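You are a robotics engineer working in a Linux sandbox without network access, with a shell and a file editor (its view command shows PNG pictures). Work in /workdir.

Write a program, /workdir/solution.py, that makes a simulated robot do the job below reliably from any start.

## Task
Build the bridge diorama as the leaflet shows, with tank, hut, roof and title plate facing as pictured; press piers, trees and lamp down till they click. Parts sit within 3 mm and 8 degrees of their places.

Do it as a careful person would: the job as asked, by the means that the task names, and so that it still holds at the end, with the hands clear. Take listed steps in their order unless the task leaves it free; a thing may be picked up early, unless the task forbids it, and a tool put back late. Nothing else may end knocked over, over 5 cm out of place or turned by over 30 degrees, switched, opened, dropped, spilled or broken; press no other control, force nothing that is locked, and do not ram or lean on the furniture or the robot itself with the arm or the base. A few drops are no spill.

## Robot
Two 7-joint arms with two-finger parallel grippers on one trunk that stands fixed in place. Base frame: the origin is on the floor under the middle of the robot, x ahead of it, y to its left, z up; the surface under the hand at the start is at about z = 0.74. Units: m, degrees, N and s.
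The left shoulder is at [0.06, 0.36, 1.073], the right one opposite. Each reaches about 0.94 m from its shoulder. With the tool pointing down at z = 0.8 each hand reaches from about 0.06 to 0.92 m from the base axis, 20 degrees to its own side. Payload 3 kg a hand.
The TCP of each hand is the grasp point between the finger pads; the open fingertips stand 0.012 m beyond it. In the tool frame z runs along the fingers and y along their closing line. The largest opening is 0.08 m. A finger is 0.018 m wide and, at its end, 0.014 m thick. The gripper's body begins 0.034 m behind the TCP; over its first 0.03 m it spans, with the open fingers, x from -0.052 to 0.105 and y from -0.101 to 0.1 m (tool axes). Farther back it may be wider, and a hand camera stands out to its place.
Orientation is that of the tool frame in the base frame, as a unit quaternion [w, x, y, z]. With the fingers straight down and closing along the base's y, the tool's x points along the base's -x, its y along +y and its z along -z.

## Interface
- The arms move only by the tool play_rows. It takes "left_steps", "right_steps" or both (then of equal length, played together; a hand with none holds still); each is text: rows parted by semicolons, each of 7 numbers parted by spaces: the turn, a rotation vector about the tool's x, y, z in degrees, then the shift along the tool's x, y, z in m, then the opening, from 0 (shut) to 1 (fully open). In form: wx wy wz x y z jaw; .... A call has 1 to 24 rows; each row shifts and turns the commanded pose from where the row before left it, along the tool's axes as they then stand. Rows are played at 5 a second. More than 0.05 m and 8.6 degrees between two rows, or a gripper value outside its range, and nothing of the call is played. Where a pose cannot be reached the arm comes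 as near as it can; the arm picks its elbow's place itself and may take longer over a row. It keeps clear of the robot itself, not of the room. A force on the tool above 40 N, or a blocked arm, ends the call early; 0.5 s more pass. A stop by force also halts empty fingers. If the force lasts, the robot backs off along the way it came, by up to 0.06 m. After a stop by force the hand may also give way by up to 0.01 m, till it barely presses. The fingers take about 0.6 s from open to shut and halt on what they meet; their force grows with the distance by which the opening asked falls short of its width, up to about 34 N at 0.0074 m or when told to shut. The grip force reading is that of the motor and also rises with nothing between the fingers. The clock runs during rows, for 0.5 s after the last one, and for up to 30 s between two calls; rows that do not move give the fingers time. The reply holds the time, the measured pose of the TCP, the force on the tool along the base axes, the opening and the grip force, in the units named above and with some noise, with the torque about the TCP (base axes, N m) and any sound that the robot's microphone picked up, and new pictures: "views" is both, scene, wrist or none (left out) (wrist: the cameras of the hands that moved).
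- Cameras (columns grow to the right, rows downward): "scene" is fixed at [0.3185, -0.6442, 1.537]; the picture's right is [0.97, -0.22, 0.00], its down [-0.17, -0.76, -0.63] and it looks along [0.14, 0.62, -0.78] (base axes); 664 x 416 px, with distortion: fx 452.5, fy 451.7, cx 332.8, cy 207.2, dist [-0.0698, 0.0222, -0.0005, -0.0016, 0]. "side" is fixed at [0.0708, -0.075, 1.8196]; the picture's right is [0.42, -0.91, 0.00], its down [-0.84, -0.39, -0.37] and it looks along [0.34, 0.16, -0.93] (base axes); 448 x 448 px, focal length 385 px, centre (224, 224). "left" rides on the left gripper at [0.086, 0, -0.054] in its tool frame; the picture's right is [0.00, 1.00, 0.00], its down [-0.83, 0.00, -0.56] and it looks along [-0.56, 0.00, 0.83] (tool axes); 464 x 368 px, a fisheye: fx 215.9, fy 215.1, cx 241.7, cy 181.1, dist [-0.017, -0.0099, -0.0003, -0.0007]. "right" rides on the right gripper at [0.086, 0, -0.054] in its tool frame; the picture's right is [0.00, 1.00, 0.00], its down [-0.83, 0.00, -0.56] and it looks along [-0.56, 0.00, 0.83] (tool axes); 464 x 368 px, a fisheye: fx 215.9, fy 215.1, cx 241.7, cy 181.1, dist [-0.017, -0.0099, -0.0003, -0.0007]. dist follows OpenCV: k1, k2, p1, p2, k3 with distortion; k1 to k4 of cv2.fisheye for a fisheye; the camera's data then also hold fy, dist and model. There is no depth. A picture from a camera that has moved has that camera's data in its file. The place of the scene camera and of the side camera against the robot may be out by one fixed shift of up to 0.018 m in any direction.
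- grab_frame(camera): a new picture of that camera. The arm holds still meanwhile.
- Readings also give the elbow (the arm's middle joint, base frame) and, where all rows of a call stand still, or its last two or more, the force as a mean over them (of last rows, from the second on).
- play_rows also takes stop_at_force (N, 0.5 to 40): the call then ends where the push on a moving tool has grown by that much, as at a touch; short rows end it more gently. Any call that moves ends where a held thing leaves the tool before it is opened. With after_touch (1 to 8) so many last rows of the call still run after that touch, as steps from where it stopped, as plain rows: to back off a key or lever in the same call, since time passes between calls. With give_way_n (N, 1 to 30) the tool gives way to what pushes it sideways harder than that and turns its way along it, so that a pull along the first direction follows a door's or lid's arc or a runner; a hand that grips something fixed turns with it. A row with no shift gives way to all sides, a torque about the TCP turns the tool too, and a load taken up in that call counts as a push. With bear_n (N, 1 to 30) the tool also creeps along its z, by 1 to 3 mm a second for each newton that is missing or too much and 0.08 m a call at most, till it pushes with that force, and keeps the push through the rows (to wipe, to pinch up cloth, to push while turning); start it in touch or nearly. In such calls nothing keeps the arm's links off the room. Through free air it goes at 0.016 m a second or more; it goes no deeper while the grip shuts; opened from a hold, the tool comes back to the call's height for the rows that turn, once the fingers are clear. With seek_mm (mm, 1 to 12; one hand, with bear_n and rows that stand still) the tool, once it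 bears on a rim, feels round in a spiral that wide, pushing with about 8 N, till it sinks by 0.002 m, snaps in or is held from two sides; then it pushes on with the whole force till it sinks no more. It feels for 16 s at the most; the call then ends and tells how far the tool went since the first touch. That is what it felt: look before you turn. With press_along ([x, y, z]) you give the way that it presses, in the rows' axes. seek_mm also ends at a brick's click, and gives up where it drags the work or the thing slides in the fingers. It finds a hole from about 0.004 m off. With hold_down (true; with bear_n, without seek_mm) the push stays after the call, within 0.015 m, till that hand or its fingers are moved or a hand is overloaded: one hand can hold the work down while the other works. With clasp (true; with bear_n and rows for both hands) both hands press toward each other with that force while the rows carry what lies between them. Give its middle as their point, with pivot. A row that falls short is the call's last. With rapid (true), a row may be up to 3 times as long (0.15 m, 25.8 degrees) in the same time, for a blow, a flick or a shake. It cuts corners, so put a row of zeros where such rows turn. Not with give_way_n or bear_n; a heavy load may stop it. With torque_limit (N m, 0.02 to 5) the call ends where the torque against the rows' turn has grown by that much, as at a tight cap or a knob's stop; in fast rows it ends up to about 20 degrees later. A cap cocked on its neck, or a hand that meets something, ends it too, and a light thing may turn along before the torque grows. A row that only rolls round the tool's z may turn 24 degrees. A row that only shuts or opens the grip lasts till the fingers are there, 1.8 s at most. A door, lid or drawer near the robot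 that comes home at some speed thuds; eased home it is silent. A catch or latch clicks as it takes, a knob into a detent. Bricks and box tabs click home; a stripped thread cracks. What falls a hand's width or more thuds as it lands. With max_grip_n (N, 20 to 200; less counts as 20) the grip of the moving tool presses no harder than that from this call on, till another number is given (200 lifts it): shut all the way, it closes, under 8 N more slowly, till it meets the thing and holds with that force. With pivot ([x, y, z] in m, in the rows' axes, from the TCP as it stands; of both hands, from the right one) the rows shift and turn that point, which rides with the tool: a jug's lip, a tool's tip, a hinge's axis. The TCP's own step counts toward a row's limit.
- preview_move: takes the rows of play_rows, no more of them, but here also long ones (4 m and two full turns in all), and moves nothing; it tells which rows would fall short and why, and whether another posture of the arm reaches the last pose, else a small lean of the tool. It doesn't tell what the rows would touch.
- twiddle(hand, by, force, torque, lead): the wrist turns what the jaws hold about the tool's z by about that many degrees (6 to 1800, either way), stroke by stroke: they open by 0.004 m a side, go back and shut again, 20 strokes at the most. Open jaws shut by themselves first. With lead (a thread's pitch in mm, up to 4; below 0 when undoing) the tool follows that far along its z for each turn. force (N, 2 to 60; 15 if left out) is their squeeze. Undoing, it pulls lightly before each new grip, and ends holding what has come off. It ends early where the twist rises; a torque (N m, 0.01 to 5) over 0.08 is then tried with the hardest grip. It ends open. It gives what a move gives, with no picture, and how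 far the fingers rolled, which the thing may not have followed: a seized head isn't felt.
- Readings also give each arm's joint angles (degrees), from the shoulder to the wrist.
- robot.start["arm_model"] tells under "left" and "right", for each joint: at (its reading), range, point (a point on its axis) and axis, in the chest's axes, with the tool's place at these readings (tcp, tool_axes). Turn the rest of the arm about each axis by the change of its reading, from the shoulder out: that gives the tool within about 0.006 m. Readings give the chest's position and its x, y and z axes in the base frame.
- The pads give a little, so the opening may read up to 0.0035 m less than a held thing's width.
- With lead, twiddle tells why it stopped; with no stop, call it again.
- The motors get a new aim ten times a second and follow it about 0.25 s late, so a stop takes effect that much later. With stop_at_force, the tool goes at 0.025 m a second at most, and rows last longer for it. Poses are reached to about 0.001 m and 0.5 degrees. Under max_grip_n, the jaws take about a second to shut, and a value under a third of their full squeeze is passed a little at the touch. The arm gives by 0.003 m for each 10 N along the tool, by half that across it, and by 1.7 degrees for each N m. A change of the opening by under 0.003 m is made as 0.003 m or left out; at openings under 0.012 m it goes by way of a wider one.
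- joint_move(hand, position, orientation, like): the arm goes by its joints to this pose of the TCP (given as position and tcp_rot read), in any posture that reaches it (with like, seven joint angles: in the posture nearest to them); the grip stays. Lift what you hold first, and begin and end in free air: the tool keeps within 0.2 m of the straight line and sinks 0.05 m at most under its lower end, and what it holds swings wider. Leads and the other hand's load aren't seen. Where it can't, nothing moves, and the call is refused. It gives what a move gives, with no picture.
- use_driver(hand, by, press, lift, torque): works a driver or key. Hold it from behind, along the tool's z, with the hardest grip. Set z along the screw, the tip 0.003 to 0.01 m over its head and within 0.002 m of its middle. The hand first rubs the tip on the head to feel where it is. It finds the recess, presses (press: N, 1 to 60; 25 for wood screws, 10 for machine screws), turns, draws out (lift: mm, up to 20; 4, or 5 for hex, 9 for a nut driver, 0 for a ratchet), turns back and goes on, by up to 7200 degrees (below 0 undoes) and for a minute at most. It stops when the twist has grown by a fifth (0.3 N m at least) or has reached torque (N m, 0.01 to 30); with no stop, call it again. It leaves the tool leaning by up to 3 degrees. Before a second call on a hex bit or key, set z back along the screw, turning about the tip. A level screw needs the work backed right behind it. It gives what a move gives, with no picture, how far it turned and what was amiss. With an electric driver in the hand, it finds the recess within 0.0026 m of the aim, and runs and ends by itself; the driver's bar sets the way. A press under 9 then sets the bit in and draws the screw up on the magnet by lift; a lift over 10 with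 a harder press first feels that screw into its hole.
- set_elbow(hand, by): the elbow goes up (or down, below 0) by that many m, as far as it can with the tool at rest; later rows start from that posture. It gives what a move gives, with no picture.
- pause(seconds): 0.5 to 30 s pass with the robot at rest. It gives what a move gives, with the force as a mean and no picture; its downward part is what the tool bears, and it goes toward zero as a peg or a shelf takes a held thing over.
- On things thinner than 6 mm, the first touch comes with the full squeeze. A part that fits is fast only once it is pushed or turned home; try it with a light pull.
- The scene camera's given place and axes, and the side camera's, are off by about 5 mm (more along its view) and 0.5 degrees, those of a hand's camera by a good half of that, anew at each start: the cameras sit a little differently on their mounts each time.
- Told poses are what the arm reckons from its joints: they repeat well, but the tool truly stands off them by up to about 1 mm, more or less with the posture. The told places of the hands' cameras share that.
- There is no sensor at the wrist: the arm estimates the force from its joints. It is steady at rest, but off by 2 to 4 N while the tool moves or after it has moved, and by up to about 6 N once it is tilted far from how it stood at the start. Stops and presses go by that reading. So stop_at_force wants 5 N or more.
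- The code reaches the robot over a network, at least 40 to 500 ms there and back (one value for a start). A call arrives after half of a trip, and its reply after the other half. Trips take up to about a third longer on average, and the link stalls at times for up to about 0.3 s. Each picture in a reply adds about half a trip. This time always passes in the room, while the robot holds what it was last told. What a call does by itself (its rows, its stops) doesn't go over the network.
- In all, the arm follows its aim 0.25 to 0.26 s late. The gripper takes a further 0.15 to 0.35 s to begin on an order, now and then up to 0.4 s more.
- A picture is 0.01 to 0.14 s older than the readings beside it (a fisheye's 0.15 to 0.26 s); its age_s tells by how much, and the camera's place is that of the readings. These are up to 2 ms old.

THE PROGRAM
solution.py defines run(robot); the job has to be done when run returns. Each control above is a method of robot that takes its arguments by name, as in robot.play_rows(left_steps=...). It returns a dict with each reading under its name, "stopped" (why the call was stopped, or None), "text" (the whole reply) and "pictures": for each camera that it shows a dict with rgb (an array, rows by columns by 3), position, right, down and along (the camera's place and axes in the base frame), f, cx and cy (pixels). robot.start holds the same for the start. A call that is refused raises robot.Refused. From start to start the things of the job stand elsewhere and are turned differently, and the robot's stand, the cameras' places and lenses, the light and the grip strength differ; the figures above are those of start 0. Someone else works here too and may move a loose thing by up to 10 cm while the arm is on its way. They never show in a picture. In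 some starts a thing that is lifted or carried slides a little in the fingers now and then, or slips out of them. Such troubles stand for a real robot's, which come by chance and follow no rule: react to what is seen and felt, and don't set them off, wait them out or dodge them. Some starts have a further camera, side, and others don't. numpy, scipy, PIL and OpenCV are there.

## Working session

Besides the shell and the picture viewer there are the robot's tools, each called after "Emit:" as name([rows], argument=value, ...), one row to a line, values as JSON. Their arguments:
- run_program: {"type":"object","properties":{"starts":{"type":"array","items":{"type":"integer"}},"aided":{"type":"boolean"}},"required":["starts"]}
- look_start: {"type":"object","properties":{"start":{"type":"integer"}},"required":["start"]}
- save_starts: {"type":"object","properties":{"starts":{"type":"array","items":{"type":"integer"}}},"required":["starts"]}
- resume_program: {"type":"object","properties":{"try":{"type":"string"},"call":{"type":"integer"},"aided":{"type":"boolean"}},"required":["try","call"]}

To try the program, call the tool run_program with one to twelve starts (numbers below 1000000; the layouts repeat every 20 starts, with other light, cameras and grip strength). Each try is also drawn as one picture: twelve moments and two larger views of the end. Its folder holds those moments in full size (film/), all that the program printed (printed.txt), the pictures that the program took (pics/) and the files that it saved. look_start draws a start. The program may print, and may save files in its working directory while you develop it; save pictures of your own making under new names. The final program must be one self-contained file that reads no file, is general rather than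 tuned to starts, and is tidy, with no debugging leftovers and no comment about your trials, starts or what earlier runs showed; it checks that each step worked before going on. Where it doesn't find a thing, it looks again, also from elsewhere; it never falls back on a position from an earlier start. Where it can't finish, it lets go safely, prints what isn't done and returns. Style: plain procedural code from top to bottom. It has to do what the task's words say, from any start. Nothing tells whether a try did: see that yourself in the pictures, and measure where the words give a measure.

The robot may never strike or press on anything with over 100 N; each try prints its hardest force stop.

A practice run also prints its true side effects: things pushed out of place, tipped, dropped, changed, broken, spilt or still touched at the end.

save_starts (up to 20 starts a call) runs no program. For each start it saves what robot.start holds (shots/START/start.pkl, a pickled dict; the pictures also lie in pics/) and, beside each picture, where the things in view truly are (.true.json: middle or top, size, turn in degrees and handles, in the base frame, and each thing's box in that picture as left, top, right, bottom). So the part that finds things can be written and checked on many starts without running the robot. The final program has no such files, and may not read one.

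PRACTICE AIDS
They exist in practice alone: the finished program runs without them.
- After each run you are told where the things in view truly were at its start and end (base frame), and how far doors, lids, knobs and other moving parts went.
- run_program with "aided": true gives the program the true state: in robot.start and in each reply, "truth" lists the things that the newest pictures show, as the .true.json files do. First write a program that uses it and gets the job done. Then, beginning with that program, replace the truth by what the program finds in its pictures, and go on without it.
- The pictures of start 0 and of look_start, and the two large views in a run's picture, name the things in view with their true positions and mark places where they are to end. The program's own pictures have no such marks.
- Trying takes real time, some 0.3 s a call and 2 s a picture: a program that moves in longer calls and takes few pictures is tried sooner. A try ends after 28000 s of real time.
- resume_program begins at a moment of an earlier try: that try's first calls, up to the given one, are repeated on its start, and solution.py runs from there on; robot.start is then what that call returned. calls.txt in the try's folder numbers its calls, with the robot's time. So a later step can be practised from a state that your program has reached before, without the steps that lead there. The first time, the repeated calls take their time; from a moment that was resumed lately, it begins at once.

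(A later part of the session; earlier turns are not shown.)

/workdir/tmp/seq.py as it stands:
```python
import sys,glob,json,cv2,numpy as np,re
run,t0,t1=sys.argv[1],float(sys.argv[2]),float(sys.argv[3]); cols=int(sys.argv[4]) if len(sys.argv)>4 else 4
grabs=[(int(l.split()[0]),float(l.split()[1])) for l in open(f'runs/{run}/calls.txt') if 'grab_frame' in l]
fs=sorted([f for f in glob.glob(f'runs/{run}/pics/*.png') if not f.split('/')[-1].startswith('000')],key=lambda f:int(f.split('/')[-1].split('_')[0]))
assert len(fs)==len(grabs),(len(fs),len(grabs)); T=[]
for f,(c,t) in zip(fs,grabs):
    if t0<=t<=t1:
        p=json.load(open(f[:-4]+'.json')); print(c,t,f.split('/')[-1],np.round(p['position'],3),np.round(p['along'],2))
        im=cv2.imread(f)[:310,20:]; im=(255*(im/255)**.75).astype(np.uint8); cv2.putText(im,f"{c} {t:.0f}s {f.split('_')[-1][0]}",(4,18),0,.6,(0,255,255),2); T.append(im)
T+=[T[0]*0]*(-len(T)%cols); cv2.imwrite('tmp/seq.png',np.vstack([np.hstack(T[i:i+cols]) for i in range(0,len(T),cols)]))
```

Emit:
run_program(starts=[140,141,142,143,144,145,146,147,148,149], aided=false)

```text
start 140: the program ran to its end; ended at 976 s after 516 calls; force stops 0; side effects: none; picture: runs/046_start140/film.png
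truly, at the start (base frame, m): diorama base middle [0.466, 0.149, 0.765], turned -93.0 degrees; bridge truss middle [0.638, 0.405, 0.757], turned -76.0 degrees; bridge truss middle [0.524, 0.446, 0.757], turned -92.0 degrees; bridge deck middle [0.441, 0.447, 0.745], turned -94.0 degrees; guard hut middle [0.282, 0.052, 0.757], turned -152.0 degrees; hut roof middle [0.645, -0.266, 0.751], turned -112.0 degrees; title plate middle [0.355, -0.346, 0.749], turned -151.0 degrees; forest green model middle [0.354, -0.264, 0.757], turned 169.0 degrees; bridge pier middle [0.346, 0.399, 0.75], turned -168.0 degrees; model tree middle [0.596, -0.17, 0.753], turned 140.0 degrees; bridge pier middle [0.31, 0.524, 0.75], turned 150.0 degrees; model tree middle [0.406, -0.165, 0.753], turned -90.0 degrees; model street lamp middle [0.342, -0.098, 0.748], turned 74.0 degrees; blue retail carton middle [0.856, -0.253, 0.815], turned -92.0 degrees; blue retail carton middle [0.856, -0.25, 0.765], turned -88.0 degrees; diorama leaflet middle [0.762, 0.089, 0.873], turned -90.0 degrees
truly, at the end (base frame, m): diorama base middle [0.466, 0.149, 0.765], turned -93.0 degrees; bridge truss middle [0.502, 0.147, 0.791], turned 87.0 degrees; bridge truss middle [0.431, 0.151, 0.791], turned 87.0 degrees; bridge deck middle [0.466, 0.149, 0.78], turned -92.0 degrees; guard hut middle [0.518, 0.027, 0.799], turned -93.0 degrees; hut roof middle [0.518, 0.027, 0.82], turned -93.0 degrees; title plate middle [0.394, 0.153, 0.763], turned -92.0 degrees; forest green model middle [0.467, 0.142, 0.798], turned -92.0 degrees; bridge pier middle [0.468, 0.189, 0.767], turned -92.0 degrees; model tree middle [0.53, 0.269, 0.822], turned 12.0 degrees; bridge pier middle [0.465, 0.109, 0.767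], turned -93.0 degrees; model tree middle [0.415, 0.26, 0.822], turned -80.0 degrees; model street lamp middle [0.416, 0.049, 0.816], turned 72.0 degrees
truly, parts that move: green gift box lid flap turns from 90 (shut) to 0 (open) degrees: 0 at the start, 0 to 0 on the way, 0 at the end; green gift box lid turns from 90 (shut) to 0 (open) degrees: 0 at the start, 0 to 0 on the way, 0 at the end; green gift box left lid wing turns from 90 (shut) to 0 (open) degrees: 0 at the start, 0 to 0 on the way, 0 at the end; green gift box right lid wing turns from 90 (shut) to 0 (open) degrees: 0 at the start, 0 to 0 on the way, 0 at the end
Setback: the pier has slipped out of the fingers.
The diorama is built.

start 141: the program ran to its end; ended at 1004 s after 573 calls; force stops 0; side effects: none; picture: runs/046_start141/film.png
truly, at the start (base frame, m): diorama base middle [0.578, 0.083, 0.765], turned 8.0 degrees; bridge truss middle [0.672, 0.353, 0.757], turned -71.0 degrees; bridge truss middle [0.793, 0.326, 0.757], turned -76.0 degrees; bridge deck middle [0.596, 0.31, 0.745], turned -93.0 degrees; guard hut middle [0.535, -0.438, 0.757], turned 139.0 degrees; hut roof middle [0.488, -0.189, 0.751], turned -168.0 degrees; title plate middle [0.518, -0.354, 0.749], turned 80.0 degrees; forest green model middle [0.856, -0.367, 0.757], turned -130.0 degrees; bridge pier middle [0.49, 0.4, 0.75], turned 165.0 degrees; model tree middle [0.571, -0.106, 0.753], turned -166.0 degrees; bridge pier middle [0.503, 0.253, 0.75], turned -84.0 degrees; model tree middle [0.738, -0.247, 0.753], turned 111.0 degrees; model street lamp middle [0.442, -0.362, 0.748], turned 139.0 degrees; diorama leaflet middle [0.918, -0.014, 0.873], turned -88.0 degrees
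truly, at the end (base frame, m): diorama base middle [0.578, 0.083, 0.765], turned 8.0 degrees; bridge truss middle [0.573, 0.119, 0.791], turned 8.0 degrees; bridge truss middle [0.582, 0.047, 0.791], turned -172.0 degrees; bridge deck middle [0.578, 0.083, 0.78], turned -172.0 degrees; guard hut middle [0.689, 0.156, 0.799], turned 8.0 degrees; hut roof middle [0.689, 0.156, 0.82], turned -172.0 degrees; title plate middle [0.588, 0.012, 0.763], turned 8.0 degrees; forest green model middle [0.586, 0.085, 0.798], turned 8.0 degrees; bridge pier middle [0.617, 0.089, 0.767], turned 8.0 degrees; model tree middle [0.479, 0.013, 0.822], turned 8.0 degrees; bridge pier middle [0.538, 0.078, 0.767], turned -172.0 degrees; model tree middle [0.449, 0.124, 0.822], turned 8.0 degrees; model street lamp middle [0.685, 0.052, 0.816], turned 29.0 degrees
truly, parts that move: green gift box lid flap turns from 90 (shut) to 0 (open) degrees: 0 at the start, 0 to 0 on the way, 0 at the end; green gift box lid turns from 90 (shut) to 0 (open) degrees: 0 at the start, 0 to 0 on the way, 0 at the end; green gift box left lid wing turns from 90 (shut) to 0 (open) degrees: 0 at the start, 0 to 0 on the way, 0 at the end
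Setback: the fingers did not close on the plate.
The diorama is built.

start 142: the program ran to its end; ended at 1023 s after 509 calls; force stops 0; side effects: none; picture: runs/046_start142/film.png
truly, at the start (base frame, m): diorama base middle [0.561, 0.15, 0.765], turned -90.0 degrees; bridge truss middle [0.648, 0.454, 0.757], turned -90.0 degrees; bridge truss middle [0.736, 0.439, 0.757], turned -96.0 degrees; bridge deck middle [0.525, 0.412, 0.745], turned 172.0 degrees; guard hut middle [0.715, -0.164, 0.757], turned 82.0 degrees; hut roof middle [0.73, -0.087, 0.751], turned -73.0 degrees; title plate middle [0.545, -0.186, 0.749], turned 106.0 degrees; forest green model middle [0.427, -0.34, 0.757], turned -67.0 degrees; bridge pier middle [0.704, 0.204, 0.75], turned -29.0 degrees; model tree middle [0.5, -0.076, 0.753], turned 71.0 degrees; bridge pier middle [0.414, 0.277, 0.75], turned 123.0 degrees; model tree middle [0.41, -0.092, 0.753], turned -14.0 degrees; model street lamp middle [0.763, -0.331, 0.748], turned -55.0 degrees; diorama leaflet middle [0.885, 0.194, 0.873], turned -83.0 degrees
truly, at the end (base frame, m): diorama base middle [0.561, 0.15, 0.765], turned -90.0 degrees; bridge truss middle [0.597, 0.15, 0.791], turned -90.0 degrees; bridge truss middle [0.525, 0.15, 0.791], turned 90.0 degrees; bridge deck middle [0.561, 0.149, 0.78], turned 90.0 degrees; guard hut middle [0.619, 0.03, 0.799], turned -90.0 degrees; hut roof middle [0.619, 0.03, 0.82], turned -90.0 degrees; title plate middle [0.489, 0.15, 0.763], turned -90.0 degrees; forest green model middle [0.562, 0.142, 0.798], turned -90.0 degrees; bridge pier middle [0.561, 0.19, 0.767], turned -90.0 degrees; model tree middle [0.505, 0.258, 0.822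], turned 30.0 degrees; bridge pier middle [0.561, 0.11, 0.767], turned 90.0 degrees; model tree middle [0.619, 0.272, 0.822], turned 120.0 degrees; model street lamp middle [0.515, 0.048, 0.816], turned -12.0 degrees
truly, parts that move: green gift box lid flap turns from 90 (shut) to 0 (open) degrees: 0 at the start, 0 to 0 on the way, 0 at the end; green gift box left lid wing turns from 90 (shut) to 0 (open) degrees: 0 at the start, 0 to 0 on the way, 0 at the end; green gift box lid turns from 90 (shut) to 0 (open) degrees: 0 at the start, 0 to 0 on the way, 0 at the end
The diorama is built.

start 143: the program ran to its end; ended at 1022 s after 508 calls; force stops 0; side effects: none; picture: runs/046_start143/film.png
truly, at the start (base frame, m): diorama base middle [0.388, 0.058, 0.765], turned -87.0 degrees; bridge truss middle [0.487, 0.381, 0.757], turned -79.0 degrees; bridge truss middle [0.639, 0.276, 0.757], turned -52.0 degrees; bridge deck middle [0.404, 0.338, 0.745], turned 91.0 degrees; guard hut middle [0.321, -0.178, 0.757], turned 87.0 degrees; hut roof middle [0.613, -0.327, 0.751], turned 159.0 degrees; title plate middle [0.241, -0.034, 0.749], turned 64.0 degrees; forest green model middle [0.455, -0.502, 0.757], turned -142.0 degrees; bridge pier middle [0.298, 0.498, 0.75], turned 26.0 degrees; model tree middle [0.372, -0.249, 0.753], turned 9.0 degrees; bridge pier middle [0.276, 0.349, 0.75], turned -128.0 degrees; model tree middle [0.347, -0.378, 0.753], turned 38.0 degrees; model street lamp middle [0.241, -0.143, 0.748], turned 119.0 degrees; diorama leaflet middle [0.673, -0.04, 0.873], turned -92.0 degrees; yellow flock jar middle [0.786, 0.37, 0.776], turned -74.0 degrees; brown flock jar middle [0.798, 0.445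, 0.776], turned -88.0 degrees
truly, at the end (base frame, m): diorama base middle [0.387, 0.058, 0.765], turned -87.0 degrees; bridge truss middle [0.351, 0.056, 0.791], turned -87.0 degrees; bridge truss middle [0.423, 0.06, 0.791], turned 93.0 degrees; bridge deck middle [0.388, 0.058, 0.78], turned 92.0 degrees; guard hut middle [0.449, -0.059, 0.799], turned -87.0 degrees; hut roof middle [0.449, -0.058, 0.82], turned -87.0 degrees; title plate middle [0.315, 0.055, 0.763], turned -88.0 degrees; forest green model middle [0.388, 0.052, 0.798], turned -87.0 degrees; bridge pier middle [0.389, 0.018, 0.767], turned -87.0 degrees; model tree middle [0.326, 0.164, 0.822], turned -118.0 degrees; bridge pier middle [0.385, 0.098, 0.767], turned -87.0 degrees; model tree middle [0.44, 0.183, 0.822], turned -28.0 degrees; model street lamp middle [0.346, -0.046, 0.816], turned 22.0 degrees
truly, parts that move: green gift box lid flap turns from 90 (shut) to 0 (open) degrees: 0 at the start, 0 to 0 on the way, 0 at the end; green gift box right lid wing turns from 90 (shut) to 0 (open) degrees: 0 at the start, 0 to 0 on the way, 0 at the end; green gift box lid turns from 90 (shut) to 0 (open) degrees: 0 at the start, 0 to 0 on the way, 0 at the end; green gift box left lid wing turns from 90 (shut) to 0 (open) degrees: 0 at the start, 0 to 0 on the way, 0 at the end
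The diorama is built.

start 144: the program ran to its end; ended at 894 s after 509 calls; force stops 0; side effects: none; picture: runs/046_start144/film.png
truly, at the start (base frame, m): diorama base middle [0.575, 0.097, 0.765], turned 91.0 degrees; bridge truss middle [0.572, 0.384, 0.757], turned -89.0 degrees; bridge truss middle [0.795, 0.322, 0.757], turned -93.0 degrees; bridge deck middle [0.475, 0.48, 0.745], turned 47.0 degrees; guard hut middle [0.794, -0.274, 0.757], turned -56.0 degrees; hut roof middle [0.72, -0.297, 0.751], turned 0.0 degrees; title plate middle [0.454, -0.118, 0.749], turned -41.0 degrees; forest green model middle [0.638, -0.316, 0.757], turned 71.0 degrees; bridge pier middle [0.401, 0.258, 0.75], turned -3.0 degrees; model tree middle [0.475, -0.458, 0.753], turned 131.0 degrees; bridge pier middle [0.427, 0.084, 0.75], turned 169.0 degrees; model tree middle [0.593, -0.135, 0.753], turned 40.0 degrees; model street lamp middle [0.499, -0.225, 0.748], turned 145.0 degrees; diorama leaflet middle [0.803, 0.018, 0.873], turned -88.0 degrees; yellow flock jar middle [0.936, 0.37, 0.776], turned -74.0 degrees; blue retail carton middle [0.956, -0.353, 0.815], turned -92.0 degrees
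truly, at the end (base frame, m): diorama base middle [0.575, 0.097, 0.765], turned 91.0 degrees; bridge truss middle [0.538, 0.096, 0.791], turned 91.0 degrees; bridge truss middle [0.611, 0.098, 0.791], turned -89.0 degrees; bridge deck middle [0.575, 0.098, 0.78], turned -89.0 degrees; guard hut middle [0.515, 0.216, 0.799], turned 91.0 degrees; hut roof middle [0.516, 0.216, 0.82], turned -89.0 degrees; title plate middle [0.647, 0.099, 0.763], turned 91.0 degrees; forest green model middle [0.574, 0.104, 0.798], turned 91.0 degrees; bridge pier middle [0.574, 0.137, 0.767], turned 91.0 degrees; model tree middle [0.519, -0.026, 0.822], turned 1.0 degrees; bridge pier middle [0.575, 0.057, 0.767], turned -89.0 degrees; model tree middle [0.633, -0.01, 0.822], turned -29.0 degrees; model street lamp middle [0.618, 0.2, 0.816], turned 46.0 degrees
truly, parts that move: green gift box lid flap turns from 90 (shut) to 0 (open) degrees: 0 at the start, 0 to 0 on the way, 0 at the end; green gift box lid turns from 90 (shut) to 0 (open) degrees: 0 at the start, 0 to 0 on the way, 0 at the end; green gift box left lid wing turns from 90 (shut) to 0 (open) degrees: 0 at the start, 0 to 0 on the way, 0 at the end
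The diorama is built.

start 145: the program ran to its end; ended at 1439 s after 898 calls; force stops 0; side effects: none; picture: runs/046_start145/film.png
truly, at the start (base frame, m): diorama base middle [0.609, 0.101, 0.765], turned -90.0 degrees; bridge truss middle [0.68, 0.36, 0.757], turned -110.0 degrees; bridge truss middle [0.732, 0.421, 0.757], turned -89.0 degrees; bridge deck middle [0.551, 0.422, 0.745], turned -102.0 degrees; guard hut middle [0.914, -0.135, 0.757], turned 94.0 degrees; hut roof middle [0.664, -0.117, 0.751], turned 110.0 degrees; title plate middle [0.457, -0.072, 0.749], turned 120.0 degrees; forest green model middle [0.501, -0.226, 0.757], turned -167.0 degrees; bridge pier middle [0.541, 0.303, 0.75], turned -92.0 degrees; model tree middle [0.49, -0.362, 0.753], turned 48.0 degrees; bridge pier middle [0.447, 0.443, 0.75], turned 129.0 degrees; model tree middle [0.675, -0.208, 0.753], turned -31.0 degrees; model street lamp middle [0.789, -0.189, 0.748], turned 127.0 degrees
truly, at the end (base frame, m): diorama base middle [0.608, 0.101, 0.765], turned -90.0 degrees; bridge truss middle [0.645, 0.1, 0.791], turned -90.0 degrees; bridge truss middle [0.573, 0.101, 0.791], turned -90.0 degrees; bridge deck middle [0.609, 0.1, 0.78], turned -90.0 degrees; guard hut middle [1.02, -0.117, 0.757], turned -122.0 degrees; hut roof middle [0.664, -0.117, 0.751], turned 110.0 degrees; title plate middle [0.537, 0.101, 0.763], turned -90.0 degrees; forest green model middle [0.61, 0.094, 0.798], turned -90.0 degrees; bridge pier middle [0.609, 0.141, 0.767], turned -90.0 degrees; model tree middle [0.49, -0.362, 0.753], turned 48.0 degrees; bridge pier middle [0.608, 0.061, 0.767], turned -90.0 degrees; model tree middle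 [0.675, -0.208, 0.753], turned -31.0 degrees; model street lamp middle [0.789, -0.189, 0.748], turned 127.0 degrees
truly, parts that move: green gift box lid flap turns from 90 (shut) to 0 (open) degrees: 0 at the start, 0 to 0 on the way, 0 at the end
Setback: the pier has slipped out of the fingers.
Setback: the deck does not go into its place.
Setback: the fingers did not close on the hut.
Setback: no hand can bring the hut to its place.
Setback: no hand can bring the hut to its place.
Setback: no hand can bring the hut to its place.
Setback: no hand can bring the hut to its place.
Setback: no hand can bring the hut to its place.
Setback: no hand can bring the hut to its place.
Setback: no hand can bring the hut to its place.
Setback: no hand can bring the hut to its place.
Setback: no hand can bring the hut to its place.
Not done: hut, roof, lamp, tree, tree

start 146: the program ran to its end; ended at 1184 s after 642 calls; force stops 0; side effects: none; picture: runs/046_start146/film.png
truly, at the start (base frame, m): diorama base middle [0.377, 0.144, 0.765], turned 91.0 degrees; bridge truss middle [0.492, 0.504, 0.757], turned -80.0 degrees; bridge truss middle [0.541, 0.376, 0.757], turned -87.0 degrees; bridge deck middle [0.621, 0.478, 0.745], turned -92.0 degrees; guard hut middle [0.504, -0.321, 0.757], turned -13.0 degrees; hut roof middle [0.439, -0.125, 0.751], turned -80.0 degrees; title plate middle [0.374, -0.102, 0.749], turned -77.0 degrees; forest green model middle [0.578, -0.223, 0.757], turned -37.0 degrees; bridge pier middle [0.407, 0.402, 0.75], turned 5.0 degrees; model tree middle [0.574, -0.096, 0.753], turned -89.0 degrees; bridge pier middle [0.282, 0.52, 0.75], turned 128.0 degrees; model tree middle [0.349, -0.297, 0.753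], turned 92.0 degrees; model street lamp middle [0.354, -0.195, 0.748], turned 156.0 degrees; blue retail carton middle [0.806, -0.253, 0.815], turned -92.0 degrees; diorama leaflet middle [0.724, 0.107, 0.873], turned -89.0 degrees; blue retail carton middle [0.806, -0.25, 0.765], turned -88.0 degrees
truly, at the end (base frame, m): diorama base middle [0.324, 0.11, 0.765], turned 90.0 degrees; bridge truss middle [0.36, 0.11, 0.791], turned 90.0 degrees; bridge truss middle [0.288, 0.109, 0.791], turned -89.0 degrees; bridge deck middle [0.324, 0.11, 0.78], turned -89.0 degrees; guard hut middle [0.266, 0.23, 0.799], turned 90.0 degrees; hut roof middle [0.266, 0.23, 0.82], turned 91.0 degrees; title plate middle [0.396, 0.11, 0.763], turned 91.0 degrees; forest green model middle [0.324, 0.117, 0.798], turned 90.0 degrees; bridge pier middle [0.324, 0.07, 0.767], turned -90.0 degrees; model tree middle [0.381, 0.002, 0.822], turned 59.0 degrees; bridge pier middle [0.324, 0.15, 0.767], turned -90.0 degrees; model tree middle [0.267, -0.013, 0.822], turned -150.0 degrees; model street lamp middle [0.369, 0.212, 0.816], turned -70.0 degrees
truly, parts that move: green gift box lid flap turns from 90 (shut) to 0 (open) degrees: 0 at the start, 0 to 0 on the way, 0 at the end; green gift box lid turns from 90 (shut) to 0 (open) degrees: 0 at the start, 0 to 0 on the way, 0 at the end; green gift box right lid wing turns from 90 (shut) to 0 (open) degrees: 0 at the start, 0 to 0 on the way, 0 at the end
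The diorama is built.

start 147: the program ran to its end; ended at 1253 s after 601 calls; force stops 0; side effects: none; picture: runs/046_start147/film.png
truly, at the start (base frame, m): diorama base middle [0.466, 0.115, 0.765], turned -90.0 degrees; bridge truss middle [0.487, 0.458, 0.757], turned -99.0 degrees; bridge truss middle [0.573, 0.393, 0.757], turned -82.0 degrees; bridge deck middle [0.347, 0.503, 0.745], turned -23.0 degrees; guard hut middle [0.365, -0.134, 0.757], turned 16.0 degrees; hut roof middle [0.379, -0.249, 0.751], turned 103.0 degrees; title plate middle [0.37, -0.19, 0.749], turned 5.0 degrees; forest green model middle [0.537, -0.359, 0.757], turned -148.0 degrees; bridge pier middle [0.373, 0.377, 0.75], turned 179.0 degrees; model tree middle [0.612, -0.064, 0.753], turned -73.0 degrees; bridge pier middle [0.309, 0.121, 0.75], turned 111.0 degrees; model tree middle [0.583, -0.222, 0.753], turned 68.0 degrees; model street lamp middle [0.365, -0.324, 0.748], turned -26.0 degrees; blue retail carton middle [0.856, -0.303, 0.815], turned -92.0 degrees; yellow flock jar middle [0.836, 0.42, 0.776], turned -74.0 degrees; diorama leaflet middle [0.774, 0.068, 0.873], turned -91.0 degrees
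truly, at the end (base frame, m): diorama base middle [0.466, 0.116, 0.765], turned -90.0 degrees; bridge truss middle [0.43, 0.116, 0.791], turned 90.0 degrees; bridge truss middle [0.502, 0.115, 0.791], turned -90.0 degrees; bridge deck middle [0.466, 0.116, 0.78], turned -90.0 degrees; guard hut middle [0.523, -0.004, 0.799], turned -91.0 degrees; hut roof middle [0.523, -0.004, 0.82], turned 90.0 degrees; title plate middle [0.394, 0.115, 0.763], turned -90.0 degrees; forest green model middle [0.466, 0.108, 0.798], turned -90.0 degrees; bridge pier middle [0.466, 0.076, 0.767], turned -90.0 degrees; model tree middle [0.41, 0.224, 0.822], turned -146.0 degrees; bridge pier middle [0.466, 0.156, 0.767], turned -90.0 degrees; model tree middle [0.524, 0.238, 0.822], turned 59.0 degrees; model street lamp middle [0.42, 0.014, 0.816], turned -119.0 degrees
truly, parts that move: green gift box lid flap turns from 90 (shut) to 0 (open) degrees: 0 at the start, 0 to 0 on the way, 0 at the end
The diorama is built.

start 148: the program ran to its end; ended at 913 s after 574 calls; force stops 0; side effects: none; picture: runs/046_start148/film.png
truly, at the start (base frame, m): diorama base middle [0.529, 0.013, 0.765], turned -107.0 degrees; bridge truss middle [0.6, 0.402, 0.757], turned -82.0 degrees; bridge truss middle [0.721, 0.369, 0.757], turned -62.0 degrees; bridge deck middle [0.491, 0.441, 0.745], turned 87.0 degrees; guard hut middle [0.358, -0.071, 0.757], turned 161.0 degrees; hut roof middle [0.373, -0.215, 0.751], turned 101.0 degrees; title plate middle [0.556, -0.279, 0.749], turned 120.0 degrees; forest green model middle [0.493, -0.461, 0.757], turned 127.0 degrees; bridge pier middle [0.361, 0.29, 0.75], turned -167.0 degrees; model tree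 middle [0.67, -0.383, 0.753], turned 67.0 degrees; bridge pier middle [0.379, 0.403, 0.75], turned -54.0 degrees; model tree middle [0.464, -0.287, 0.753], turned -121.0 degrees; model street lamp middle [0.636, -0.2, 0.748], turned -8.0 degrees; diorama leaflet middle [0.805, 0.037, 0.873], turned -85.0 degrees; blue retail carton middle [0.906, -0.353, 0.815], turned -92.0 degrees; yellow flock jar middle [0.886, 0.37, 0.776], turned -74.0 degrees
truly, at the end (base frame, m): diorama base middle [0.53, 0.013, 0.765], turned -107.0 degrees; bridge truss middle [0.495, 0.023, 0.791], turned -107.0 degrees; bridge truss middle [0.564, 0.002, 0.791], turned 73.0 degrees; bridge deck middle [0.53, 0.012, 0.78], turned 73.0 degrees; guard hut middle [0.549, -0.119, 0.799], turned -107.0 degrees; hut roof middle [0.549, -0.119, 0.82], turned 73.0 degrees; title plate middle [0.461, 0.034, 0.763], turned -108.0 degrees; forest green model middle [0.529, 0.006, 0.798], turned -108.0 degrees; bridge pier middle [0.542, 0.051, 0.767], turned 73.0 degrees; model tree middle [0.621, 0.112, 0.822], turned -16.0 degrees; bridge pier middle [0.518, -0.026, 0.767], turned 73.0 degrees; model tree middle [0.508, 0.132, 0.822], turned 140.0 degrees; model street lamp middle [0.455, -0.071, 0.816], turned 12.0 degrees
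truly, parts that move: green gift box lid flap turns from 90 (shut) to 0 (open) degrees: 0 at the start, 0 to 0 on the way, 0 at the end; green gift box lid turns from 90 (shut) to 0 (open) degrees: 0 at the start, 0 to 0 on the way, 0 at the end; green gift box right lid wing turns from 90 (shut) to 0 (open) degrees: 0 at the start, 0 to 0 on the way, 0 at the end
Setback: the tree has slipped out of the fingers.
The diorama is built.

start 149: the program ran to its end; ended at 867 s after 532 calls; force stops 0; side effects: none; picture: runs/046_start149/film.png
truly, at the start (base frame, m): diorama base middle [0.588, 0.044, 0.765], turned 89.0 degrees; bridge truss middle [0.558, 0.311, 0.757], turned -96.0 degrees; bridge truss middle [0.654, 0.414, 0.757], turned -120.0 degrees; bridge deck middle [0.451, 0.477, 0.745], turned -157.0 degrees; guard hut middle [0.618, -0.201, 0.757], turned 114.0 degrees; hut roof middle [0.417, 0.008, 0.751], turned -171.0 degrees; title plate middle [0.506, -0.216, 0.749], turned 176.0 degrees; forest green model middle [0.642, -0.35, 0.757], turned 170.0 degrees; bridge pier middle [0.443, 0.315, 0.75], turned 69.0 degrees; model tree middle [0.511, -0.432, 0.753], turned -130.0 degrees; bridge pier middle [0.408, 0.222, 0.75], turned 176.0 degrees; model tree middle [0.681, -0.275, 0.753], turned -15.0 degrees; model street lamp middle [0.678, -0.187, 0.748], turned 81.0 degrees; diorama leaflet middle [0.858, 0.017, 0.873], turned -96.0 degrees; yellow flock jar middle [0.936, 0.37, 0.776], turned -74.0 degrees; blue retail carton middle [0.956, -0.353, 0.815], turned -92.0 degrees
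truly, at the end (base frame, m): diorama base middle [0.589, 0.044, 0.765], turned 89.0 degrees; bridge truss middle [0.553, 0.046, 0.791], turned -91.0 degrees; bridge truss middle [0.624, 0.044, 0.791], turned -91.0 degrees; bridge deck middle [0.589, 0.044, 0.78], turned 88.0 degrees; guard hut middle [0.534, 0.165, 0.799], turned 89.0 degrees; hut roof middle [0.534, 0.165, 0.82], turned -91.0 degrees; title plate middle [0.661, 0.043, 0.763], turned 89.0 degrees; forest green model middle [0.589, 0.052, 0.798], turned 89.0 degrees; bridge pier middle [0.589, 0.084, 0.767], turned 89.0 degrees; model tree middle [0.528, -0.076, 0.822], turned 59.0 degrees; bridge pier middle [0.588, 0.004, 0.767], turned 89.0 degrees; model tree middle [0.642, -0.065, 0.822], turned 150.0 degrees; model street lamp middle [0.637, 0.145, 0.816], turned 100.0 degrees
truly, parts that move: green gift box lid flap turns from 90 (shut) to 0 (open) degrees: 0 at the start, 0 to 0 on the way, 0 at the end; green gift box lid turns from 90 (shut) to 0 (open) degrees: 0 at the start, 0 to 0 on the way, 0 at the end; green gift box left lid wing turns from 90 (shut) to 0 (open) degrees: 0 at the start, 0 to 0 on the way, 0 at the end
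The diorama is built.
```

```bash
cd /workdir && python3 tmp/seq.py 046_start145 0 2000 | awk '$2>600 && $2<1000{print $1,$2,$3,$4,$5,$6,$7,$8}' | tr '\n' ';' | cut -c1-4500
```

```text
361 609.1 402_right.png [0.61 0.023 0.924] [ 0.;364 613.5 405_right.png [0.61 0.022 0.868] [ 0.;370 621.7 411_right.png [0.61 0.023 0.923] [ 0.;375 631.6 416_left.png [0.685 0.373 0.924] [-0.11 -0.31;383 643.4 425_left.png [0.645 0.133 0.961] [ 0.;386 647.9 428_left.png [0.646 0.133 0.905] [-0.01 -0.33;393 657.4 435_left.png [0.647 0.115 0.955] [-0.01 -0.33;397 663.7 439_left.png [0.732 0.435 0.925] [ 0.01;405 673.8 448_left.png [0.574 0.133 0.961] [-0. -0.33;408 678.1 451_left.png [0.573 0.133 0.909] [ 0.01;414 686.0 457_left.png [0.572 0.115 0.957] [ 0.;419 699.4 462_right.png [ 0.384 -0.114 0.882] [;426 708.8 470_right.png [ 0.37 -0.154 0.882] [;437 725.1 481_right.png [ 0.571 -0.154 0.857] [-0.76;447 742.2 491_right.png [0.441 0.101 0.873] [ 0.76;450 746.6 495_right.png [0.44 0.101 0.818] [ 0.76;456 758.8 501_right.png [0.422 0.102 0.871] [ 0.76;461 770.4 506_right.png [ 0.87 -0.131 0.915] [;470 785.2 515_right.png [ 0.748 -0.138 0.934] [;473 787.6 519_right.png [ 0.69 -0.138 1.002] [;476 804.5 522_right.png [0.495 0.056 0.966] [ 0.39;479 807.9 525_right.png [0.514 0.179 0.966] [ 0.32;483 813.9 529_right.png [ 0.635 -0.018 0.965] [-0.07;486 817.8 532_right.png [0.733 0.104 0.966] [-0.4 0.;490 826.8 536_left.png [0.372 0.421 1.151] [ 0.08;493 830.0 540_left.png [0.624 0.421 1.128] [ 0.41;496 832.5 543_left.png [0.625 0.1 1.129] [ 0.41;499 835.9 546_left.png [0.373 0.1 1.201] [ 0.07;504 844.3 551_right.png [ 0.374 -0.42 1.199] [;507 847.3 554_right.png [ 0.626 -0.419 1.127] [;510 850.0 557_right.png [ 0.626 -0.1 1.128] [;513 853.1 560_right.png [ 0.374 -0.1 1.199] [;516 857.8 563_right.png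 [ 0.8 -0.201 1.001] [;519 860.4 566_right.png [ 0.759 -0.237 1.002] [;522 862.9 569_right.png [ 0.812 -0.27 0.934] [;525 865.4 572_right.png [ 0.754 -0.27 1.002] [;528 883.8 576_right.png [0.518 0.02 0.966] [ 0.31;531 887.1 579_right.png [0.493 0.141 0.965] [ 0.39;535 893.4 583_right.png [ 0.675 -0.003 0.965] [-0.2;539 898.2 587_right.png [0.725 0.147 0.966] [-0.38 -0.14;543 907.5 591_left.png [0.372 0.421 1.15 ] [;546 910.7 594_left.png [0.625 0.42 1.128] [ 0.41;549 913.4 597_left.png [0.624 0.1 1.128] [ 0.41;552 916.7 600_left.png [0.373 0.101 1.201] [ 0.08;557 924.8 605_right.png [ 0.373 -0.42 1.2 ];560 927.8 608_right.png [ 0.626 -0.42 1.128] [;563 930.4 612_right.png [ 0.625 -0.1 1.128] [;566 933.5 615_right.png [ 0.373 -0.1 1.199] [;569 938.0 618_right.png [ 0.8 -0.2 1.001] [;572 940.6 621_right.png [ 0.76 -0.237 1.002] [;575 943.1 624_right.png [ 0.812 -0.27 0.934] [;578 945.6 627_right.png [ 0.753 -0.27 1.002] [;581 962.2 630_right.png [0.517 0.02 0.965] [ 0.32;584 965.5 633_right.png [0.493 0.141 0.965] [ 0.39;588 971.6 637_right.png [ 0.674 -0.004 0.965] [-0.2;592 976.3 641_right.png [0.725 0.146 0.966] [-0.39 -0.13;596 984.7 646_left.png [0.372 0.42 1.15 ] [;599 987.9 649_left.png [0.625 0.42 1.128] [ 0.41;602 990.6 652_left.png [0.626 0.1 1.129] [ 0.41;605 993.7 655_left.png [0.373 0.101 1.2 ] [;
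```

View /workdir/runs/046_start145/film.png

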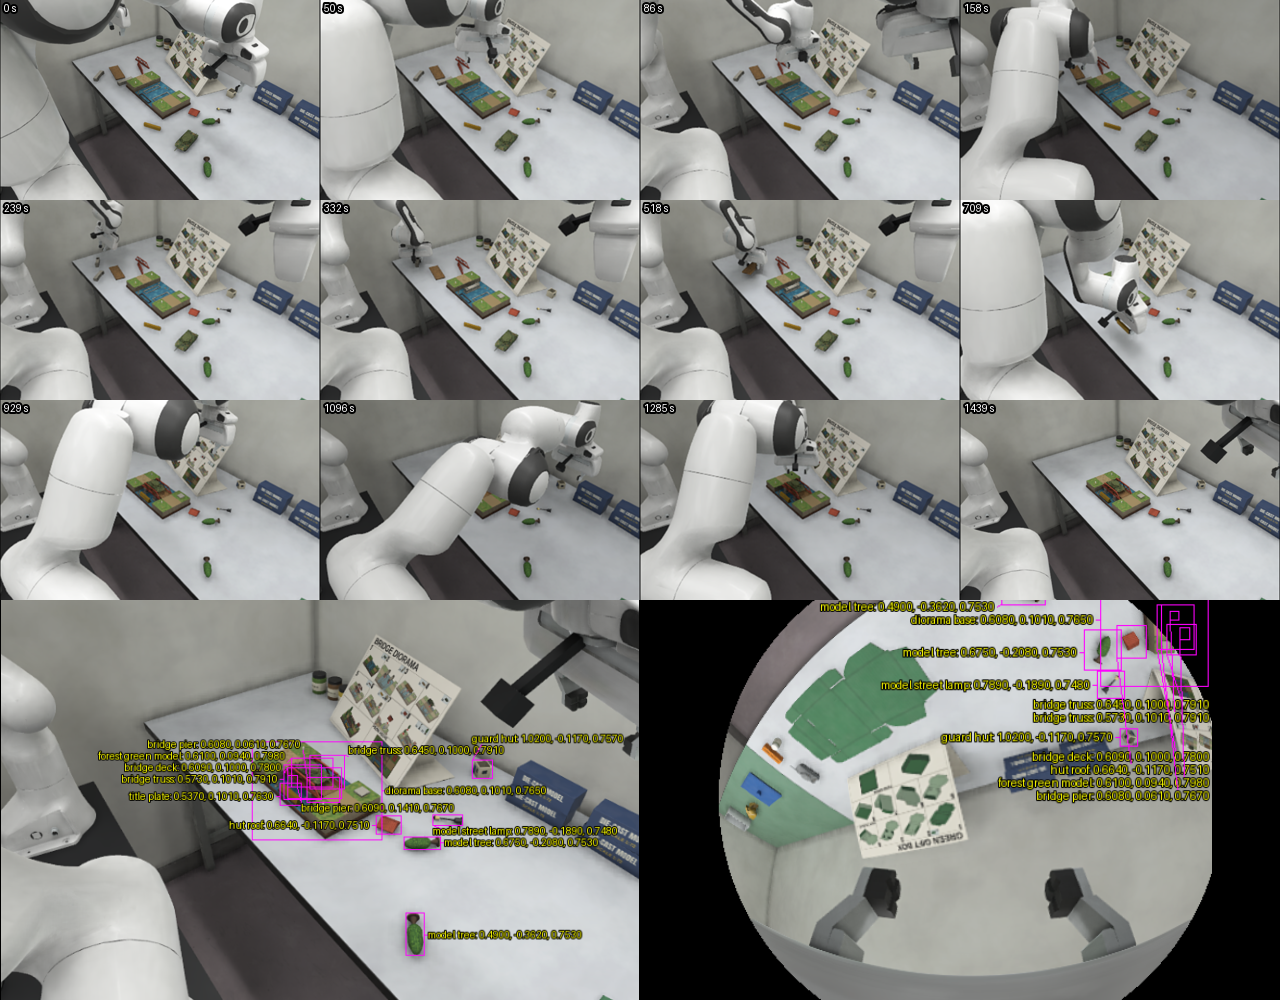

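```bash
cd /workdir; cmp solution.py tmp/final_v3.py && echo same; wc -l solution.py src/*; ls runs | tail -15; cat runs/046_start145/printed.txt | head -60
```

```text
same
  2170 solution.py
    28 src/00_head.py
   124 src/10_geometry.py
   124 src/20_models.py
    99 src/30_camera.py
   100 src/32_fit.py
   375 src/34_find.py
   287 src/40_arm.py
   274 src/45_look.py
   372 src/50_plan.py
   238 src/60_handle.py
   149 src/70_job.py
  4340 total
043_start137
043_start138
043_start139
044_start137
045_start137
046_start140
046_start141
046_start142
046_start143
046_start144
046_start145
046_start146
046_start147
046_start148
046_start149
Setback: the pier has slipped out of the fingers.
Setback: the deck does not go into its place.
Setback: the fingers did not close on the hut.
Setback: no hand can bring the hut to its place.
Setback: no hand can bring the hut to its place.
Setback: no hand can bring the hut to its place.
Setback: no hand can bring the hut to its place.
Setback: no hand can bring the hut to its place.
Setback: no hand can bring the hut to its place.
Setback: no hand can bring the hut to its place.
Setback: no hand can bring the hut to its place.
Setback: no hand can bring the hut to its place.
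Not done: hut, roof, lamp, tree, tree
```

```bash
cd /workdir; export OMP_NUM_THREADS=1 OPENBLAS_NUM_THREADS=1; ls runs/046_start145; cat tmp/seq.py; sed -n 440,490p runs/046_start145/calls.txt | cut -c1-260
```

```text
calls.txt
film
film.png
pics
printed.txt
solution.py
import sys,glob,json,cv2,numpy as np,re
run,t0,t1=sys.argv[1],float(sys.argv[2]),float(sys.argv[3]); cols=int(sys.argv[4]) if len(sys.argv)>4 else 4
grabs=[(int(l.split()[0]),float(l.split()[1])) for l in open(f'runs/{run}/calls.txt') if 'grab_frame' in l]
fs=sorted([f for f in glob.glob(f'runs/{run}/pics/*.png') if not f.split('/')[-1].startswith('000')],key=lambda f:int(f.split('/')[-1].split('_')[0]))
assert len(fs)==len(grabs),(len(fs),len(grabs)); T=[]
for f,(c,t) in zip(fs,grabs):
    if t0<=t<=t1:
        p=json.load(open(f[:-4]+'.json')); print(c,t,f.split('/')[-1],np.round(p['position'],3),np.round(p['along'],2))
        im=cv2.imread(f)[:310,20:]; im=(255*(im/255)**.75).astype(np.uint8); cv2.putText(im,f"{c} {t:.0f}s {f.split('_')[-1][0]}",(4,18),0,.6,(0,255,255),2); T.append(im)
T+=[T[0]*0]*(-len(T)%cols); cv2.imwrite('tmp/seq.png',np.vstack([np.hstack(T[i:i+cols]) for i in range(0,len(T),cols)]))
440 730.6 s play_rows
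441 732.2 s play_rows
442 735.1 s joint_move
443 737.6 s joint_move
444 740.2 s joint_move
445 741.1 s joint_move
446 742.0 s play_rows
447 742.2 s grab_frame
448 745.6 s play_rows
449 746.5 s play_rows
450 746.6 s grab_frame
451 752.7 s play_rows
452 755.4 s play_rows
453 756.4 s play_rows
454 757.9 s play_rows
455 758.7 s play_rows
456 758.8 s grab_frame
457 766.6 s joint_move
458 768.2 s joint_move
459 769.4 s play_rows
460 770.3 s play_rows
461 770.4 s grab_frame
462 773.0 s play_rows
463 775.0 s play_rows
464 776.7 s play_rows
465 778.1 s play_rows
466 779.5 s play_rows
467 782.2 s joint_move
468 784.2 s joint_move
469 785.1 s play_rows
470 785.2 s grab_frame
471 786.7 s joint_move
472 787.5 s play_rows
473 787.6 s grab_frame
474 803.5 s joint_move
475 804.4 s play_rows
476 804.5 s grab_frame
477 806.9 s joint_move
478 807.8 s play_rows
479 807.9 s grab_frame
480 810.5 s joint_move
481 812.9 s joint_move
482 813.8 s play_rows
483 813.9 s grab_frame
484 816.8 s joint_move
485 817.6 s play_rows
486 817.8 s grab_frame
487 824.0 s joint_move
488 825.8 s joint_move
489 826.6 s play_rows
490 826.8 s grab_frame
```

```bash
cd /workdir; export OMP_NUM_THREADS=1 OPENBLAS_NUM_THREADS=1; python3 tmp/seq.py 046_start145 755 830 4
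```

```text
456 758.8 501_right.png [0.422 0.102 0.871] [ 0.76  0.   -0.65]
461 770.4 506_right.png [ 0.87  -0.131  0.915] [ 0.28 -0.03 -0.96]
470 785.2 515_right.png [ 0.748 -0.138  0.934] [ 0.77  0.   -0.64]
473 787.6 519_right.png [ 0.69  -0.138  1.002] [ 0.59  0.   -0.8 ]
476 804.5 522_right.png [0.495 0.056 0.966] [ 0.39  0.14 -0.91]
479 807.9 525_right.png [0.514 0.179 0.966] [ 0.32 -0.27 -0.91]
483 813.9 529_right.png [ 0.635 -0.018  0.965] [-0.07  0.4  -0.91]
486 817.8 532_right.png [0.733 0.104 0.966] [-0.4   0.   -0.91]
490 826.8 536_left.png [0.372 0.421 1.151] [ 0.08 -0.   -1.  ]
493 830.0 540_left.png [0.624 0.421 1.128] [ 0.41 -0.   -0.91]
```

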